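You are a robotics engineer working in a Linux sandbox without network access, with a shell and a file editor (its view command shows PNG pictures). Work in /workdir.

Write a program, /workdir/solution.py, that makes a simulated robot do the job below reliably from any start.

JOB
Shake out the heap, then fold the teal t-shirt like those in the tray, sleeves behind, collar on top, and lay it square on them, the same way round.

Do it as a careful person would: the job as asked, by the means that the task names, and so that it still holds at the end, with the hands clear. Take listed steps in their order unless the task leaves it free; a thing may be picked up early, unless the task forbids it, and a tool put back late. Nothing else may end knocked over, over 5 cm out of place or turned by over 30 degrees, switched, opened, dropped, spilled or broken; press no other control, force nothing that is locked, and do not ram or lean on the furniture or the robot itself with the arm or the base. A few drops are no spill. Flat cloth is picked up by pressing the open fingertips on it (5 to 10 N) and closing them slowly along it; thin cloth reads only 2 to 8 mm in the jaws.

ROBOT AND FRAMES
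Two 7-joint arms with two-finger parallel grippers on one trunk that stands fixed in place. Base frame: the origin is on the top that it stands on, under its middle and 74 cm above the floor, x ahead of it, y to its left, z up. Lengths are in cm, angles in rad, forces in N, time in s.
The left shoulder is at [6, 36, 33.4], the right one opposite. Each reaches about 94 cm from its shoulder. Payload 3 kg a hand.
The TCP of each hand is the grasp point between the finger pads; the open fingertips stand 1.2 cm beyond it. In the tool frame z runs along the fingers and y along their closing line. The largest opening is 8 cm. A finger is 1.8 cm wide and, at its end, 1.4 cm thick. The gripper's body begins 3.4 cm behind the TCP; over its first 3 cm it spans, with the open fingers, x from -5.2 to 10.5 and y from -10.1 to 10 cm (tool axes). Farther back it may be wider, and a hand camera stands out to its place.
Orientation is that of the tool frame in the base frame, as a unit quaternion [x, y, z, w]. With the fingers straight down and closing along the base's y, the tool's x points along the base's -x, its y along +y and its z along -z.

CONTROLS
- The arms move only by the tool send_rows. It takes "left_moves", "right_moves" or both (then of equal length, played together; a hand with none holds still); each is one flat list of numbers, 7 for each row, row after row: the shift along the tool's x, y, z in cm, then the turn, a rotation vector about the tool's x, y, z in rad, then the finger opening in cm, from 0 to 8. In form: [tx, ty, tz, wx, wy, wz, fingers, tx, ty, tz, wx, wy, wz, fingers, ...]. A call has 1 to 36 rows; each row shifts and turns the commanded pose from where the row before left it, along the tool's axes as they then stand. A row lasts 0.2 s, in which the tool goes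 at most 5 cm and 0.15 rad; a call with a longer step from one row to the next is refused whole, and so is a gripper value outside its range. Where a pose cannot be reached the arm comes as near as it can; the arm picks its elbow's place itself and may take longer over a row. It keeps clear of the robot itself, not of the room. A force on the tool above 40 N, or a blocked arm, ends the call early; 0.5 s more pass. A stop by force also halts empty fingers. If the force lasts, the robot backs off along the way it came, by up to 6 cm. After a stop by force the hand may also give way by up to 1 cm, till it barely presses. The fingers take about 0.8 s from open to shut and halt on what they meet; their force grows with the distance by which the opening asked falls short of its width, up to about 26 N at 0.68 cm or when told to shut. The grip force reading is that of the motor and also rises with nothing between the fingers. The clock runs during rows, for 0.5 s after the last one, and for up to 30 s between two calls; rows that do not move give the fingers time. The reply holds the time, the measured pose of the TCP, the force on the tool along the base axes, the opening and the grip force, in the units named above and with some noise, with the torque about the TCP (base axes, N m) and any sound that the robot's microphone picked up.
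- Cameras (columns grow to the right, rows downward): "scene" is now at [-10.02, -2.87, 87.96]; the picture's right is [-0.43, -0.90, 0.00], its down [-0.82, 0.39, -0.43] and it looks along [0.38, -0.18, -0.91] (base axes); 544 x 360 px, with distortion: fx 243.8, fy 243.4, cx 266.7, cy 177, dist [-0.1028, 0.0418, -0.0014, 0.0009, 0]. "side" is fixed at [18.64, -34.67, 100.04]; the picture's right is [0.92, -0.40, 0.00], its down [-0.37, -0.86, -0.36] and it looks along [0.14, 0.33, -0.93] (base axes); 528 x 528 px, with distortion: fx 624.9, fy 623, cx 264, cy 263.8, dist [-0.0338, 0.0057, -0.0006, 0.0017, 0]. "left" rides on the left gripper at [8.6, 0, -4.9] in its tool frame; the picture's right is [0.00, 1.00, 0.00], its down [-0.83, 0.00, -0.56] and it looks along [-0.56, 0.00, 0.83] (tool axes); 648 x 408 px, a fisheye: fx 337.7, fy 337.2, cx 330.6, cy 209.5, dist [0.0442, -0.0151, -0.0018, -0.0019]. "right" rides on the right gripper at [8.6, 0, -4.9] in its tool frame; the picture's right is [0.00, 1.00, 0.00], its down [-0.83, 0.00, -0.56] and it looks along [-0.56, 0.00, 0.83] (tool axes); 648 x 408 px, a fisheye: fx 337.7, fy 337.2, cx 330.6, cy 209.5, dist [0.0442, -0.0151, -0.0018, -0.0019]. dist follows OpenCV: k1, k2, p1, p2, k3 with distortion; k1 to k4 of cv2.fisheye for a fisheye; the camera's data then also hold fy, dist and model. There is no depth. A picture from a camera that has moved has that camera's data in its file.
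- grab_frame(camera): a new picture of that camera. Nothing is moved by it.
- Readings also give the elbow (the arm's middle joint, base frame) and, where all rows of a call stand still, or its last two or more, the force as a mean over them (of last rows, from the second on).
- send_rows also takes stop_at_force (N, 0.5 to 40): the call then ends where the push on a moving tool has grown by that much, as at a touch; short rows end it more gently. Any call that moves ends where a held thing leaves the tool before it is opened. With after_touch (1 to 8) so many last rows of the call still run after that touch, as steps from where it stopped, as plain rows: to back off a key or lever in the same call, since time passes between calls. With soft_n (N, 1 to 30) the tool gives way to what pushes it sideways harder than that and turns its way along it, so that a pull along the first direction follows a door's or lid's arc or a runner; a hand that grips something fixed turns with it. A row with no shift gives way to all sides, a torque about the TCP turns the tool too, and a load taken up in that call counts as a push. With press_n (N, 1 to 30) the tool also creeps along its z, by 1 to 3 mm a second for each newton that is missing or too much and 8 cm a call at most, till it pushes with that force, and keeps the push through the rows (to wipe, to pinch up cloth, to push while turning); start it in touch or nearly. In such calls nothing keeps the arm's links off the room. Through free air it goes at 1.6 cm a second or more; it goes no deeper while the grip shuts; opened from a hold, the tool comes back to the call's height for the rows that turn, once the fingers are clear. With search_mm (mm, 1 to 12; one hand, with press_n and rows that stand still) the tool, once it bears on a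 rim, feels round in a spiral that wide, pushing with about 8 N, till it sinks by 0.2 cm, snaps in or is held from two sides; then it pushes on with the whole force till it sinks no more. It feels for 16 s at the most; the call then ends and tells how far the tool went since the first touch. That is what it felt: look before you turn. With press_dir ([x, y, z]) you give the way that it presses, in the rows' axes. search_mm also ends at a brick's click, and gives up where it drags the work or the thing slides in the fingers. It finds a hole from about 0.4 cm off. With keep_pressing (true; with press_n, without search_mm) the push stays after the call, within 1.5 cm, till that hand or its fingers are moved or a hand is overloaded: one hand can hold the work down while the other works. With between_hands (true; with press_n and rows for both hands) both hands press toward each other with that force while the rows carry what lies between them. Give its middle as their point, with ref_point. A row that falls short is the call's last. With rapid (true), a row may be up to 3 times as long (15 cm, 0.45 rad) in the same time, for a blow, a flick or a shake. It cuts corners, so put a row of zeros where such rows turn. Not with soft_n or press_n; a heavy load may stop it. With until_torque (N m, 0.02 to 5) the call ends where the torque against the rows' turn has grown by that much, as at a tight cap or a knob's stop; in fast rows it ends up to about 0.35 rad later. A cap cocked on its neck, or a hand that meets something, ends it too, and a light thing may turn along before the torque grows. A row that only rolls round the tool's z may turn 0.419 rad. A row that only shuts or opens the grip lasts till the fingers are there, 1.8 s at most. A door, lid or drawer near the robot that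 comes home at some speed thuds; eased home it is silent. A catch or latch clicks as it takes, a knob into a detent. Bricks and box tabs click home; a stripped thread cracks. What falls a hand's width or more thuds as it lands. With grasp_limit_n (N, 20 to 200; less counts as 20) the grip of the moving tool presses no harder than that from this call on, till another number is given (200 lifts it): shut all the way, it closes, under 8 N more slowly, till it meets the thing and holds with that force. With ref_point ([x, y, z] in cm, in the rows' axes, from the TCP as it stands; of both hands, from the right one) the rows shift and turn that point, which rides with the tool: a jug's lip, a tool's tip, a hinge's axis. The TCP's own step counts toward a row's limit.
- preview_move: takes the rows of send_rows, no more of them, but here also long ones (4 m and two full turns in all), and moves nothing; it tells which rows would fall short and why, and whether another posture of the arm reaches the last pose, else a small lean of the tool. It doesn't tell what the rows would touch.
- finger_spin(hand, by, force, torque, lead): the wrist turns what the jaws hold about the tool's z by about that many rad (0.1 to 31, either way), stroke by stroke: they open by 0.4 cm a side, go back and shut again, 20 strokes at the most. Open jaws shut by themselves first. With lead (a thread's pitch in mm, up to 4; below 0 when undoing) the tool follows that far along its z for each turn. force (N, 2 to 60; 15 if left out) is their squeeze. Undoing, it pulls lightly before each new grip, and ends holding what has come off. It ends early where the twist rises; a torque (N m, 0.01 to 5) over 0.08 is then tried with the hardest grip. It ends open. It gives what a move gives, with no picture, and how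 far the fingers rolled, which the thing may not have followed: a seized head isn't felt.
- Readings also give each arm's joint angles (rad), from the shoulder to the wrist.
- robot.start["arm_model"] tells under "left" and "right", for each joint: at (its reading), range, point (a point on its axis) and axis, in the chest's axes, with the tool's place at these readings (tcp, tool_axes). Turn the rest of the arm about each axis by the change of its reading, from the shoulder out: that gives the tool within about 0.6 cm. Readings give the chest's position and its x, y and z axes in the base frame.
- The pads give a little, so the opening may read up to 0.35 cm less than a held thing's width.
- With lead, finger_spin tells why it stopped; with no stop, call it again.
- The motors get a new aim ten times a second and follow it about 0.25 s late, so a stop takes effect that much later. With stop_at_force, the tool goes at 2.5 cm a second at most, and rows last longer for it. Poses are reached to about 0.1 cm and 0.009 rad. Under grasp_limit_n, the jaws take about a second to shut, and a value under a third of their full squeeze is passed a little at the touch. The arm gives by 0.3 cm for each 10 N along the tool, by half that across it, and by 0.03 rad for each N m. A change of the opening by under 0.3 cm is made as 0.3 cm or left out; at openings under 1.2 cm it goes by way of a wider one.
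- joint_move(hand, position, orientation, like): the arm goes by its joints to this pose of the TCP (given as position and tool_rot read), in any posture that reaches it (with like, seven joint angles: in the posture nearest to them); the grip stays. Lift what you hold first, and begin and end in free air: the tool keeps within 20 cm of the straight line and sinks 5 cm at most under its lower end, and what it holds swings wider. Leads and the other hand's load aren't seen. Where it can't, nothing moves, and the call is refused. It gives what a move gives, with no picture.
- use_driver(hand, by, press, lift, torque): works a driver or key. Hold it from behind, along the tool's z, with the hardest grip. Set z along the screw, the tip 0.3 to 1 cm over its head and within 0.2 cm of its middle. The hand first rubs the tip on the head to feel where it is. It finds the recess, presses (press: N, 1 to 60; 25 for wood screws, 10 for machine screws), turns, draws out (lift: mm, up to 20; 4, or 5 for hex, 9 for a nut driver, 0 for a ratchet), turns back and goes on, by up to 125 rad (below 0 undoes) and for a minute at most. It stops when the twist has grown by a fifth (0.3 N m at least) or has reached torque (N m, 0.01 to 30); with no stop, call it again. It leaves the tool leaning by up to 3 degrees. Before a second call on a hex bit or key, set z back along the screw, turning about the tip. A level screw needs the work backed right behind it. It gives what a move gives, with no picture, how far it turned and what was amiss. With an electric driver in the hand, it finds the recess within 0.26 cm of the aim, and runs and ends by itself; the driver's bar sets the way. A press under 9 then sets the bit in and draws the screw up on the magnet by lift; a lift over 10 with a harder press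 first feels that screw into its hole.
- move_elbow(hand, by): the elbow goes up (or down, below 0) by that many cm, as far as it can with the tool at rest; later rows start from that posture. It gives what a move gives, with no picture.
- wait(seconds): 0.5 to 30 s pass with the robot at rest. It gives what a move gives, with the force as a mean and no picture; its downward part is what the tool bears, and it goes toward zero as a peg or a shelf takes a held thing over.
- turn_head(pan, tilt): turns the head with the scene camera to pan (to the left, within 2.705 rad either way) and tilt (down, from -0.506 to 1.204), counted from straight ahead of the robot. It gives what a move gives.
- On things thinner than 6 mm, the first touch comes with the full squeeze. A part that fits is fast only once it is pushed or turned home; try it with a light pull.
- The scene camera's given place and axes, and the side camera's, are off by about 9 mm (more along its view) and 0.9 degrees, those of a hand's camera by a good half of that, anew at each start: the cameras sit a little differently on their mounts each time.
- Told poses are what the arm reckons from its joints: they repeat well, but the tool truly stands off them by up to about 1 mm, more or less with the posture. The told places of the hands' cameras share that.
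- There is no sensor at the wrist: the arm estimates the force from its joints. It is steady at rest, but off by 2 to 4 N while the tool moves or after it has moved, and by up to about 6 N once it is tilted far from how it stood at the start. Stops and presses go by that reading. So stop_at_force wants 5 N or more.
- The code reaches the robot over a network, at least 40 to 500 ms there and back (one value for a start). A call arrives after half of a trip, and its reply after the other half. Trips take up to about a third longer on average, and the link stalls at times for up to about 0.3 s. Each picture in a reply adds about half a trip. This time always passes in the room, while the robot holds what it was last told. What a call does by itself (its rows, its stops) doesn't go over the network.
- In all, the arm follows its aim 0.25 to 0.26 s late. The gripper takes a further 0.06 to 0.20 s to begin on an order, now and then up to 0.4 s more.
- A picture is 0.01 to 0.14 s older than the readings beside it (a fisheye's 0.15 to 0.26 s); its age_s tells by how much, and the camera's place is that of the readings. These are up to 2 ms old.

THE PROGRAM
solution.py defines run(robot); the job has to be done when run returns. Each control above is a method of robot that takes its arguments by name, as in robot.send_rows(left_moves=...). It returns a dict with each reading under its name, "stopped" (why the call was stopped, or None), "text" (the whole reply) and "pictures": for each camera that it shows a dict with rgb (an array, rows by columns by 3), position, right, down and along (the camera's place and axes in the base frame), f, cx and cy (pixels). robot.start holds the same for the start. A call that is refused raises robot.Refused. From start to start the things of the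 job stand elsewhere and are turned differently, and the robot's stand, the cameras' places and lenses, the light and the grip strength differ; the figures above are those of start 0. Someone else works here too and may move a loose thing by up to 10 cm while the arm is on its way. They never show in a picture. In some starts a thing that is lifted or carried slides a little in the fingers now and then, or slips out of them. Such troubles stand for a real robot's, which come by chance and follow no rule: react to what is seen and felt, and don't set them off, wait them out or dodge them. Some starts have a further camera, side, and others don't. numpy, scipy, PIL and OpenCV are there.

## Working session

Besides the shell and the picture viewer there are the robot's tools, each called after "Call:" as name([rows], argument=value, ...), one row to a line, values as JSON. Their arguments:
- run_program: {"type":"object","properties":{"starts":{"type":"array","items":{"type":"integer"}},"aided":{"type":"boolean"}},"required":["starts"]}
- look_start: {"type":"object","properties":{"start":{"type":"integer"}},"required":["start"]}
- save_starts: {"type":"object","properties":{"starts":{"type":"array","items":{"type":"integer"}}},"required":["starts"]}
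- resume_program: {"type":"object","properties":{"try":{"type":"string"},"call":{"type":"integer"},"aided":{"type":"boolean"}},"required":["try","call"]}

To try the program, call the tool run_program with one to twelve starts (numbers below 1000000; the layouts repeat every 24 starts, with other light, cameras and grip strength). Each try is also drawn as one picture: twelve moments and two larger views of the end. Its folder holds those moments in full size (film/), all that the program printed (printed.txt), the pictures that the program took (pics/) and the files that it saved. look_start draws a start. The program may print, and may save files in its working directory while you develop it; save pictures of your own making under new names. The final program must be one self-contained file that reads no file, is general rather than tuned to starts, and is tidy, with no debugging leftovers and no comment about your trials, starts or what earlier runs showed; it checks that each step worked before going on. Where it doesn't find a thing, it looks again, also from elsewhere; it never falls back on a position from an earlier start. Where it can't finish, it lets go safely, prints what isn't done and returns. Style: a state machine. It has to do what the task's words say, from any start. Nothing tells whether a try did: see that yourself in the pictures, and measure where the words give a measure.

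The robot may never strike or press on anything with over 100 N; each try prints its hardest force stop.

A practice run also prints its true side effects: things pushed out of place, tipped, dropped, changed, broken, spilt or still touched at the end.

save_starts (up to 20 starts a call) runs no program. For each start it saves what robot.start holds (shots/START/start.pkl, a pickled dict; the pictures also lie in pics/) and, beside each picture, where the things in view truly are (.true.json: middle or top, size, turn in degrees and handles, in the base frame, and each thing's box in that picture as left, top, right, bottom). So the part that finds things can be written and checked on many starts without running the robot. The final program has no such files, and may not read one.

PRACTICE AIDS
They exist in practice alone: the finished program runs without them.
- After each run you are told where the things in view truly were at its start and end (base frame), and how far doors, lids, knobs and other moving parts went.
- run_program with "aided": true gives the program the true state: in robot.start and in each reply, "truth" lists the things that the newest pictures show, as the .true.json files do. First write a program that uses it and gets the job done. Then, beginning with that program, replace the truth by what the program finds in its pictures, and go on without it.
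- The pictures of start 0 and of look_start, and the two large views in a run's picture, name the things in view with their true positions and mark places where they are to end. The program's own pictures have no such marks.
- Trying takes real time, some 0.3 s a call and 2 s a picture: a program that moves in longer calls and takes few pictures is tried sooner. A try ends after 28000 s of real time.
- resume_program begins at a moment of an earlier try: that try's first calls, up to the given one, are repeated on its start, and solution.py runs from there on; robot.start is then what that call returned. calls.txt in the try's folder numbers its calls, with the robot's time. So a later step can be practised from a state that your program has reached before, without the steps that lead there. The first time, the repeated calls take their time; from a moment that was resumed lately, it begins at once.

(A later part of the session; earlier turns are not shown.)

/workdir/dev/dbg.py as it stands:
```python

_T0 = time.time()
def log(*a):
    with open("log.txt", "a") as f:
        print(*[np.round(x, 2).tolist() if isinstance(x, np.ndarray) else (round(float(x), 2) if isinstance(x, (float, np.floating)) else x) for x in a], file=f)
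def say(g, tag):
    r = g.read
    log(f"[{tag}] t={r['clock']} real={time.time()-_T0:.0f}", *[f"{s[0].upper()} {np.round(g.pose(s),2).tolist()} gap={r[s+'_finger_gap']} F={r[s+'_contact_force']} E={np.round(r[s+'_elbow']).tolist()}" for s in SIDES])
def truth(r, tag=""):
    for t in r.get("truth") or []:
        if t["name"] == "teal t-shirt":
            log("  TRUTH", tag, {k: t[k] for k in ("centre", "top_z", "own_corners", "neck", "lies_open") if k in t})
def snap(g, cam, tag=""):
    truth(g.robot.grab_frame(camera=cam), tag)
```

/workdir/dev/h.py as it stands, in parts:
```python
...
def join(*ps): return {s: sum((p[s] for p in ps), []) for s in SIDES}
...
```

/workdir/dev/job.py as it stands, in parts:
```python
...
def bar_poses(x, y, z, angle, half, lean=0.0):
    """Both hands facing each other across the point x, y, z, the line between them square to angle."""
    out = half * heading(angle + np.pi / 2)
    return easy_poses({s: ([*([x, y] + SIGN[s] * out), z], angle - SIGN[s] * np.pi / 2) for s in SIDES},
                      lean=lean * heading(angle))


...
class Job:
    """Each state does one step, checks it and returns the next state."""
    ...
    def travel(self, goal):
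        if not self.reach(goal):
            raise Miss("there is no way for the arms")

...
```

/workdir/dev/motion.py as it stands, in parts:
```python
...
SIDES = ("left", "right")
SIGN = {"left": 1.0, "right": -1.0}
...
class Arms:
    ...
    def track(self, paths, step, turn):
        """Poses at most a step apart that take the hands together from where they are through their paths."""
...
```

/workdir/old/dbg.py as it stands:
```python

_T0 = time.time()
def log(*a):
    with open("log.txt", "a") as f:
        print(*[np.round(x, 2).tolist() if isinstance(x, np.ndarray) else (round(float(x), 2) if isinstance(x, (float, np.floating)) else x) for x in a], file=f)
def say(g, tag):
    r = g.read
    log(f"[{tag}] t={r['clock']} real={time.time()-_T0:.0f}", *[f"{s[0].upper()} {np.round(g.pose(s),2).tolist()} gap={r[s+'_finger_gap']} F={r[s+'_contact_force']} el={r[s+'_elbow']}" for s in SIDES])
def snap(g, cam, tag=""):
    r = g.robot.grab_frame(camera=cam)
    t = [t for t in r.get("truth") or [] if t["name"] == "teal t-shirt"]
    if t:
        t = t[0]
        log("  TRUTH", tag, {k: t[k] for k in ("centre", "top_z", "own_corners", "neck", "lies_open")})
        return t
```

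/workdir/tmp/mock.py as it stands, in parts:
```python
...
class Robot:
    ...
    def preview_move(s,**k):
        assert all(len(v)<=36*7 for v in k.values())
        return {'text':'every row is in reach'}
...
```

```bash
cd /workdir && cat > ex/e4.py <<'EOF'
def run(robot):
    import re
    job = Job(robot); A = job.arms
    for lane in (-2.0, -4.0, -7.0, -10.0):
        job.travel(bar_poses(36, lane, 18, 0, 11))
        log("lane", lane, A.read["left_joint angles"], A.read["right_joint angles"])
        for x in (21.5, 23.5):
            for lr in (-0.25, -0.1, 0.0, 0.1, 0.2):
                out = []
                for ll in (-0.15, -0.25, -0.35, -0.45):
                    P = lambda s, h, dx=0, z=2.4: np.array([x + dx, lane + SIGN[s] * h, z, -SIGN[s] * np.pi / 2, 0, ll if s == "left" else lr])
                    hs = np.arange(8.5, 3.9, -0.25)
                    paths = {s: [P(s, 9.5, 6, 10), P(s, 9, 2, 5)] + [P(s, h) for h in hs] for s in SIDES}
                    rows = A.rows(A.track(paths, 200.0, 3.0))
                    t = robot.preview_move(**{s + "_moves": np.ravel(r).tolist() for s, r in rows.items()})["text"]
                    m = re.findall(r"(left|right) hand would fall short: rows? ([\d, ]+).*?\(row (\d+): ([^;]*);", t)
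                    out.append(" ".join(f"{a[0]}{'O' if 'other' in why else 'x'}{8.5 - 0.25 * (int(r) - 3):.2f}" for a, _, r, why in m) or "ok")
                log("  x", x, "lr", lr, " | ".join(f"{o:16}" for o in out))
EOF
cat dev/motion.py dev/vision.py dev/job.py dev/dbg.py ex/e4.py > solution.py && python3 -m py_compile solution.py
```

```text
(no output)
```

Call:
run_program(starts=[0], aided=true)

```text
start 0: the program ran to its end; ended at 73 s after 168 calls; force stops 0; side effects: none; picture: runs/047_start0/film.png
truly, at the start (base frame, cm): teal t-shirt middle [24.9, -18.8, 3.2], its own corners (two of the hem, then the upper outer ends) [[32.8, -19.4, 0.1], [25.5, -19.2, 0.1], [21.3, -8.3, 0.1], [29.2, -27.2, 0.1]], the middle of its top edge [16.9, -15.4, 0.5], 21% lying open
truly, at the end (base frame, cm): teal t-shirt middle [24.9, -18.8, 3.2], its own corners (two of the hem, then the upper outer ends) [[32.8, -19.4, 0.1], [25.5, -19.2, 0.1], [21.3, -8.3, 0.1], [29.2, -27.2, 0.1]], the middle of its top edge [16.9, -15.4, 0.5], 21% lying open; folded teal t-shirt middle [40.9, 39.8, 3.5], turned 77.0 degrees; folded teal t-shirt middle [39.9, 39.9, 1.4], turned 75.0 degrees; t-shirt tray middle [40.3, 39.4, 1.2], turned 76.0 degrees
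```

```bash
cd /workdir && cat runs/047_start0/log.txt; for r in 042 044 046; do for d in runs/${r}_start*; do awk '/STATE fold_left/{f=1} f' $d/log.txt | grep -E "^half|^measure|^side" | head -4 | sed 's/^measure \[\([^]]*\)\] [-0-9.]*/\1/' | tr '\n' ' '; echo " $d"; done; done | grep width | cut -c1-200
```

```text
lane -2.0 [0.656, -0.157, 0.079, 2.704, 0.026, 0.597, -0.859] [0.644, -0.229, 0.012, 2.784, -0.002, 0.586, -0.911]
  x 21.5 lr -0.25 ok               | ok               | ok               | ok              
  x 21.5 lr -0.1 ok               | ok               | ok               | ok              
  x 21.5 lr 0.0 ok               | ok               | ok               | ok              
  x 21.5 lr 0.1 ok               | ok               | ok               | lO8.50          
  x 21.5 lr 0.2 ok               | ok               | ok               | ok              
  x 23.5 lr -0.25 ok               | ok               | ok               | ok              
  x 23.5 lr -0.1 ok               | ok               | ok               | ok              
  x 23.5 lr 0.0 ok               | ok               | ok               | ok              
  x 23.5 lr 0.1 ok               | ok               | ok               | ok              
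  x 23.5 lr 0.2 ok               | ok               | ok               | ok              
lane -4.0 [0.67, -0.117, 0.101, 2.656, 0.023, 0.606, -0.82] [0.625, -0.267, -0.014, 2.822, -0.01, 0.586, -0.955]
  x 21.5 lr -0.25 ok               | ok               | ok               | ok              
  x 21.5 lr -0.1 ok               | ok               | ok               | ok              
  x 21.5 lr 0.0 ok               | ok               | ok               | ok              
  x 21.5 lr 0.1 ok               | ok               | lO4.75           | ok              
  x 21.5 lr 0.2 ok               | ok               | ok               | ok              
  x 23.5 lr -0.25 ok               | ok               | ok               | ok              
  x 23.5 lr -0.1 ok               | ok               | ok               | ok              
  x 23.5 lr 0.0 ok               | ok               | ok               | ok              
  x 23.5 lr 0.1 ok               | ok               | ok               | ok              
  x 23.5 lr 0.2 ok               | ok               | ok               | ok              
lane -7.0 [0.688, -0.061, 0.131, 2.59, 0.016, 0.616, -0.766] [0.543, -0.318, 0.0, 2.871, -0.003, 0.586, -1.03]
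  x 21.5 lr -0.25 ok               | ok               | ok               | ok              
  x 21.5 lr -0.1 ok               | rx8.75           | ok               | ok              
  x 21.5 lr 0.0 ok               | ok               | ok               | ok              
  x 21.5 lr 0.1 ok               | ok               | ok               | ok              
  x 21.5 lr 0.2 ok               | ok               | ok               | ok              
  x 23.5 lr -0.25 ok               | ok               | ok               | ok              
  x 23.5 lr -0.1 ok               | ok               | ok               | ok              
  x 23.5 lr 0.0 ok               | rO8.75           | ok               | ok              
  x 23.5 lr 0.1 ok               | ok               | ok               | ok              
  x 23.5 lr 0.2 ok               | ok               | ok               | ok              
lane -10.0 [0.705, -0.002, 0.157, 2.519, 0.003, 0.628, -0.712] [0.469, -0.367, -0.007, 2.915, -0.007, 0.592, -1.105]
  x 21.5 lr -0.25 ok               | ok               | ok               | ok              
  x 21.5 lr -0.1 ok               | rO8.75           | ok               | ok              
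  x 21.5 lr 0.0 ok               | ok               | ok               | ok              
  x 21.5 lr 0.1 ok               | ok               | ok               | ok              
  x 21.5 lr 0.2 rx8.75           | rx8.75           | rx8.75           | rx8.75          
  x 23.5 lr -0.25 ok               | ok               | ok               | ok              
  x 23.5 lr -0.1 ok               | rO8.50           | ok               | ok              
  x 23.5 lr 0.0 ok               | ok               | ok               | ok              
  x 23.5 lr 0.1 ok               | ok               | ok               | ok              
  x 23.5 lr 0.2 ok               | ok               | ok               | ok              
side 1 [23.34, 31.53] half [-0.83, 0.63] -1.57 0.4 9.89 side -1 [22.45, 31.85] 19.35, -8.49 width 18.11 length 43.71 out 0.32  runs/042_start24
side 1 [23.13, 30.5] half [-1.05, 0.38] -1.35 0.48 9.9 side -1 [22.45, 32.24] 21.14, -9.05 width 18.45 length 43.66 out 0.19  runs/042_start26
side 1 [23.43, 31.44] half [-0.66, 0.38] -1.78 0.5 10.16 side -1 [22.3, 32.33] 20.99, -7.52 width 18.43 length 43.98 out 0.35  runs/042_start30
side 1 [22.74, 30.45] half [-1.1, 0.13] -0.49 0.46 9.78 side -1 [22.52, 31.76] 20.58, -1.91 width 17.96 length 43.3 out 0.24  runs/042_start36
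side 1 [22.97, 29.6] half [-1.28, 0.14] -0.01 0.37 9.68 side -1 [23.13, 30.8] 21.07, -10.1 width 18.21 length 43.35 out 0.51  runs/042_start43
side 1 [23.02, 31.37] half [-0.92, 0.71] -1.41 0.44 9.5 side -1 [22.67, 31.74] 21.35, -10.27 width 17.68 length 43.88 out 0.36  runs/042_start46
side 1 [22.74, 30.48] half [-1.09, 0.31] -0.37 0.4 9.3 side -1 [22.49, 32.05] 19.62, -3.54 width 17.43 length 43.39 out 0.34  runs/044_start49
side 1 [22.41, 29.77] half [-0.97, -0.11] -0.08 0.44 9.5 side -1 [22.96, 31.1] 19.38, -8.7 width 17.98 length 42.74 out 0.33  runs/044_start51
side 1 [22.92, 30.75] half [-0.44, 0.56] -1.56 0.45 9.64 side -1 [22.62, 32.28] 21.57, -2.46 width 17.77 length 43.81 out 0.42  runs/044_start52
side 1 [22.85, 31.1] half [-0.7, 0.7] -0.07 0.39 9.45 side -1 [23.27, 31.26] 19.81, -3.83 width 17.12 length 43.34 out 0.58  runs/044_start53
side 1 [22.83, 30.96] half [-0.51, 0.12] -1.76 0.48 10.33 side -1 [22.35, 32.14] 19.2, -4.83 width 18.47 length 43.84 out 0.18  runs/044_start56
side 1 [22.87, 30.77] half [-0.71, 0.7] -0.67 0.4 8.95 side -1 [22.86, 31.45] 19.2, -5.44 width 17.22 length 43.63 out 0.24  runs/044_start57
side 1 [23.25, 31.92] half [-0.04, 1.03] -3.08 0.54 10.73 side -1 [22.15, 33.18] 19.4, -2.84 width 18.28 length 44.5 out 0.49  runs/044_start58
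side 1 [23.38, 31.55] half [-0.16, 0.33] -0.97 0.47 9.94 side -1 [22.8, 32.28] 22.4, -10.1 width 18.37 length 43.85 out 0.13  runs/044_start62
side 1 [22.59, 30.59] half [-0.91, 0.64] -1.33 0.39 9.05 side -1 [22.57, 31.76] 21.6, -7.88 width 17.54 length 43.33 out 0.17  runs/044_start63
side 1 [23.47, 31.43] half [-0.6, 0.32] -1.14 0.44 10.05 side -1 [22.42, 32.1] 21.39, -9.91 width 18.6 length 43.96 out 0.25  runs/044_start64
side 1 [23.07, 31.74] half [-0.31, 0.67] -3.01 0.44 10.49 side -1 [22.31, 32.49] 21.83, -5.64 width 18.58 length 43.92 out 0.67  runs/044_start66
side 1 [23.94, 32.05] half [-0.57, -0.35] 2.69 0.14 9.71 side -1 [23.07, 32.6] 20.78, -3.51 width 17.48 length 40.61 out 0.51  runs/044_start68
side 1 [23.75, 30.98] half [-0.61, 0.52] 1.49 0.14 9.0 side -1 [22.77, 32.39] 19.39, -2.84 width 16.96 length 41.88 out 0.47  runs/046_start116
side 1 [22.68, 30.24] half [-0.81, -0.1] 0.77 0.35 8.96 side -1 [23.22, 30.95] 21.93, -10.49 width 17.33 length 43.69 out 0.39  runs/046_start50
side 1 [23.39, 31.46] half [-0.32, 0.57] -0.67 0.39 9.95 side -1 [22.75, 31.75] 22.24, -9.78 width 17.95 length 43.64 out 0.33  runs/046_start55
side 1 [23.22, 31.59] half [-0.49, 0.18] -0.61 0.43 9.81 side -1 [22.53, 31.96] 21.96, -12.13 width 17.95 length 43.97 out 0.28  runs/046_start59
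side 1 [23.26, 30.84] half [-0.68, 0.92] -1.13 0.41 9.17 side -1 [22.87, 32.01] 21.34, -3.28 width 17.07 length 43.43 out 0.39  runs/046_start61
side 1 [22.54, 30.39] half [-0.68, 0.57] -0.75 0.39 9.02 side -1 [22.75, 31.36] 22.16, -7.4 width 16.65 length 43.35 out 0.48  runs/046_start65
side 1 [23.35, 31.18] half [-0.83, 0.49] -1.43 0.42 9.61 side -1 [22.82, 31.94] 20.59, -5.83 width 17.8 length 43.67 out 0.33  runs/046_start69
side 1 [23.42, 31.58] half [-0.67, 0.71] -1.75 0.51 10.12 side -1 [22.69, 32.56] 20.89, -6.73 width 18.48 length 44.25 out 0.36  runs/046_start71
side 1 [23.71, 32.48] half [-0.12, 0.73] -2.2 0.48 10.76 side -1 [22.39, 32.67] 20.13, -7.35 width 19.09 length 44.18 out 0.47  runs/046_start72
side 1 [23.45, 32.39] half [-0.06, 0.74] -1.79 0.43 10.21 side -1 [22.61, 32.47] 20.4, -8.91 width 18.25 length 43.96 out 0.25  runs/046_start75
side 1 [23.28, 31.05] half [-1.03, 0.47] 0.06 0.41 9.0 side -1 [23.38, 31.51] 20.58, -3.54 width 17.14 length 43.48 out 0.19  runs/046_start82
side 1 [23.23, 31.96] half [-0.48, 0.63] -0.5 0.22 9.01 side -1 [23.13, 31.11] 20.06, -4.7 width 17.88 length 41.72 out 0.15  runs/046_start92
```

```bash
cd /workdir && cat build.sh && wc -l dev/*.py && cat dev/motion.py
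```

```text
#!/bin/bash
cd /workdir
if [ "$1" = final ]; then cat dev/motion.py dev/vision.py dev/job.py | grep -v '#D$' > solution.py
else cat dev/motion.py dev/vision.py dev/job.py dev/dbg.py > solution.py; fi
python3 -m py_compile solution.py && wc -l solution.py
  125 dev/base.py
   14 dev/dbg.py
   20 dev/e1.py
   64 dev/e2.py
   28 dev/e3.py
   22 dev/e4.py
   91 dev/e5.py
   29 dev/e6.py
   32 dev/f1.py
   55 dev/f2.py
   31 dev/f3.py
   31 dev/f4.py
   23 dev/f5.py
   16 dev/f6.py
   22 dev/f7.py
  116 dev/h.py
  720 dev/job.py
   18 dev/lib2.py
  215 dev/motion.py
  156 dev/vision.py
 1828 total
import time
import numpy as np
import cv2
from scipy import ndimage
from scipy.optimize import least_squares
from scipy.spatial.transform import Rotation

SIDES = ("left", "right")
SIGN = {"left": 1.0, "right": -1.0}
OTHER = {"left": "right", "right": "left"}
SHOULDER = {s: np.array([6.0, 36.0 * SIGN[s], 33.4]) for s in SIDES}
UPPER_ARM, FOREARM, WRIST_OFFSET, HAND_LENGTH = 32.66, 39.28, 8.8, 20.7
UPPER_ARM_CRANK, FOREARM_CRANK = 0.255, 0.212      # angles between these links and their joints' axes
WRISTS_APART = 22.0                                # nearer than this, the arms swing their elbows out
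LEANS = np.mgrid[-1.2:1.21:0.05, -1.2:1.21:0.05].reshape(2, -1).T
LEANS = LEANS[np.hypot(*LEANS.T) < 1.25]


class Setback(Exception):
    """A step did not work out."""


class Miss(Setback):
    """A step did not get started: the shirt lies as it did."""


def unit(v):
    v = np.asarray(v, float)
    return v / np.maximum(np.linalg.norm(v, axis=-1, keepdims=True), 1e-9)


def heading(angle):
    return np.array([np.cos(angle), np.sin(angle)])


def angle_of(v):
    return float(np.arctan2(v[1], v[0]))


def wrap(angle, about=0.0, period=2 * np.pi):
    return about + (angle - about + period / 2) % period - period / 2


def finger_axis(lean):
    """Direction of the fingers for a lean (the angle they point forward and to the left)."""
    size = np.linalg.norm(lean, axis=-1, keepdims=True)
    return np.concatenate([unit(lean) * np.sin(size), -np.cos(size)], -1)


def tool_matrix(pose):
    """A pose is x, y, z, yaw, lean x, lean y; at yaw 0 the camera is behind the fingers and looks ahead."""
    upright = Rotation.from_euler("z", pose[3]) * Rotation.from_quat([0, 1, 0, 0])
    return (Rotation.from_rotvec([pose[5], -pose[4], 0]) * upright).as_matrix()


def middle_yaw(side, point):
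    """The yaw at which the last joint is in the middle of its range."""
    return angle_of(np.asarray(point[:2]) - SHOULDER[side][:2]) - 0.79 * SIGN[side]


def elbow_up(side, point, leans):
    """For each lean, the arm with its elbow straight up: its bearing, the distance from shoulder
    to wrist, and how steeply the upper arm rises and the forearm falls."""
    z = finger_axis(leans)
    d = point - HAND_LENGTH * z - SHOULDER[side]
    d = d - WRIST_OFFSET * unit(d - z * np.sum(d * z, -1, keepdims=True))
    span = np.linalg.norm(d, axis=-1)
    rise = np.arctan2(d[:, 2], np.hypot(d[:, 0], d[:, 1]))
    upper, fore = (np.arccos(np.clip((a ** 2 + span ** 2 - b ** 2) / (2 * a * span), -1, 1))
                   for a, b in ((UPPER_ARM, FOREARM), (FOREARM, UPPER_ARM)))
    return np.arctan2(d[:, 1], d[:, 0]), span, upper + rise, fore - rise


def posture(side, pose):
    """Joint angles near those that give this pose with the elbow straight up."""
    bearing, _, upper, fore = np.ravel(elbow_up(side, pose[:3], pose[None, 4:]))
    upper, fore = upper + UPPER_ARM_CRANK, fore + FOREARM_CRANK
    return [-SIGN[side] * bearing, np.pi / 2 - upper, 0.0, upper + fore, 0.0,
            np.pi / 2 - fore - pose[4:] @ heading(bearing), SIGN[side] * (pose[3] - bearing)]


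def strain(side, point, leans):
    """How far (cm) each lean leaves the arm from an easy posture: in reach, the elbow away from the wall behind
    and the wrist away from the other arm's base."""
    _, span, upper, _ = elbow_up(side, point, leans)
    wrist = point - HAND_LENGTH * finger_axis(leans)
    crowding = np.interp(wrist[:, 2], [23, 33], [20, 27.5]) - np.linalg.norm(wrist[:, :2] - SHOULDER[OTHER[side]][:2], axis=1)
    return np.maximum([22.5 - span, span - 69.0, -UPPER_ARM * np.cos(upper) - 11.0, crowding], 0).sum(0)


def pose_strain(side, pose):
    return float(strain(side, pose[:3], pose[None, 4:6])[0])


def easy_poses(spots, level=False, lean=(0.0, 0.0)):
    """Poses for the hands at (point, yaw), leaning as wished as far as that is easy for the arms and keeps
    the wrists apart. With level, a hand leans only about its closing line, so its fingertips stay equally high."""
    options, costs = {}, {}
    for side, (point, yaw) in spots.items():
        leans = np.outer(np.arange(-0.8, 0.81, 0.05), heading(yaw)) if level else LEANS
        dip = np.maximum(np.abs(leans @ heading(yaw + np.pi / 2)), leans @ heading(yaw))
        leans = leans[dip < (point[2] + 2.2) / 12]          # the gripper's body stays off the table
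        cost = np.sum((leans - lean) ** 2, 1) + 0.5 * strain(side, np.asarray(point, float), leans)
        best = np.argsort(cost)[:200]
        options[side], costs[side] = leans[best], cost[best]
    picks = dict.fromkeys(spots, 0)
    if len(spots) == 2:
        apart = np.subtract(spots["left"][0], spots["right"][0])[:2]
        left, right = (-26.0 * finger_axis(options[s])[:, :2] @ unit(apart) for s in SIDES)
        crowding = np.maximum(WRISTS_APART - (np.linalg.norm(apart) + left[:, None] - right), 0)
        total = costs["left"][:, None] + costs["right"] + 0.03 * crowding
        picks = dict(zip(SIDES, np.unravel_index(np.argmin(total), total.shape)))
    return {s: np.array([*point, yaw, *options[s][picks[s]]]) for s, (point, yaw) in spots.items()}


def easy_pose(side, point, yaw):
    return easy_poses({side: (point, yaw)})[side]


class Arms:
    """Sends pose paths to the robot and keeps its newest readings."""

    def __init__(self, robot):
        self.robot = robot
        self.read = robot.start
        self.opening = {s: float(np.clip(robot.start[s + "_finger_gap"], 0, 8)) for s in SIDES}

    def gap(self, side):
        return self.read[side + "_finger_gap"]

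    def pose(self, side):
        point = np.array(self.read[side + "_position"], float)
        turn = Rotation.from_quat(self.read[side + "_tool_rot"])
        z = turn.as_matrix()[:, 2]
        lean = unit(z[:2]) * np.arccos(np.clip(-z[2], -1, 1))
        x = (Rotation.from_rotvec([lean[1], -lean[0], 0]).inv() * turn).as_matrix()[:, 0]
        return np.array([*point, wrap(angle_of(-x), middle_yaw(side, point)), *lean])

    def send(self, rows, **options):
        """Plays rows; tells whether all of them ran."""
        for first in range(0, len(next(iter(rows.values()))), 36):
            part = {s: np.asarray(r, float)[first:first + 36] for s, r in rows.items()}
            self.read = self.robot.send_rows(**{s + "_moves": r.ravel().tolist() for s, r in part.items()}, **options)
            self.opening.update({s: r[-1, 6] for s, r in part.items()})
            if self.read["stopped"] or "out of reach" in self.read["text"]:
                log("SHORT", self.read["stopped"], [l for l in self.read["text"].split("\n") if "out of reach" in l], [(np.round(self.pose(s), 2).tolist(), self.read[s + "_elbow"], self.read[s + "_joint angles"]) for s in SIDES] if "outside" in str(self.read["stopped"]) or "robot" in str(self.read["stopped"]) else "")  #D
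                return False
        return True

    def track(self, paths, step, turn):
        """Poses at most a step apart that take the hands together from where they are through their paths."""
        chains = {s: np.vstack([self.pose(s), p]) for s, p in paths.items()}
        legs = np.stack([np.diff(c, axis=0) for c in chains.values()])
        swing = np.abs(legs[..., 3]) + np.linalg.norm(legs[..., 4:], axis=-1)
        counts = np.maximum(np.linalg.norm(legs[..., :3], axis=-1) / step, swing / turn).max(0)
        counts = np.maximum(np.ceil(counts), 1).astype(int)
        return {s: np.vstack([c[0], *(np.linspace(a, b, n + 1)[1:] for a, b, n in zip(c, c[1:], counts))])
                for s, c in chains.items()}

    def rows(self, track, rest=0, opening=None):
        """The rows that play a track, and so many more that stand still."""
        rows = {}
        for side, poses in track.items():
            poses = [*poses, *[poses[-1]] * rest]
            frames = [tool_matrix(p) for p in poses]
            grip = self.opening[side] if opening is None else opening
            rows[side] = [[*(A.T @ (b[:3] - a[:3])), *Rotation.from_matrix(A.T @ B).as_rotvec(), grip]
                          for a, b, A, B in zip(poses, poses[1:], frames, frames[1:])]
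        return rows

    def move(self, paths, step=4.8, rest=0, opening=None, rapid=False):
        """Tells whether the hands got through their paths; where an arm cannot keep up, they go on in small steps."""
        track = self.track(paths, step, 0.14)
        if self.send(self.rows(track, rest, opening), rapid=rapid):
            return True
        stopped = self.read["stopped"] or ""
        if rapid or "blocked" not in stopped or "outside" in stopped:
            return False
        passed = np.argmin(sum(np.linalg.norm(t[:-1, :3] - self.pose(s)[:3], axis=1) for s, t in track.items()))
        return self.send(self.rows(self.track({s: t[passed + 1:] for s, t in track.items()}, 0.8, 0.03), rest, opening))

    def swing(self, side, pose):
        """Takes one arm by its joints to a pose in free air; tells whether there was a way."""
        if np.abs((self.pose(side) - pose) / [0.4, 0.4, 0.4, 0.03, 0.03, 0.03]).max() < 1:
            return True
        try:
            self.read = self.robot.joint_move(hand=side, position=pose[:3].tolist(), like=posture(side, pose),
                                              orientation=Rotation.from_matrix(tool_matrix(pose)).as_quat().tolist())
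        except self.robot.Refused:
            log("refused", side, pose, str(__import__("sys").exc_info()[1])[:300])  #D
            return False
        if self.read["stopped"]:
            raise Setback(self.read["stopped"])
        return True

    def can_move(self, paths):
        rows = self.rows(self.track(paths, 20.0, 0.6))
        text = self.robot.preview_move(**{s + "_moves": np.ravel(r).tolist() for s, r in rows.items()})["text"]
        if "every row is in reach" not in text: log("preview", text[:400])  #D
        return "every row is in reach" in text

    def fingers(self, sides, openings, **options):
        """One row for each opening; a slight roll keeps the rows at their usual length."""
        rows = [[0, 0, 0, 0, 0, 0.002 * (-1) ** i, g] for i, g in enumerate(openings)]
        return self.send({s: rows for s in sides}, **options)

    def raise_elbows(self):
        """Brings back up an elbow that has swung out to the side."""
        for side in SIDES:
            pose = self.pose(side)
            across = heading(angle_of((pose[:3] - HAND_LENGTH * finger_axis(pose[4:]) - SHOULDER[side])[:2]) + np.pi / 2)
            off = (np.array(self.read[side + "_elbow"]) - SHOULDER[side])[:2] @ across
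            if abs(off) > 6.0:
                self.read = self.robot.move_elbow(hand=side, by=15.0)
                log("elbow", side, off, self.read[side + "_elbow"])  #D
```

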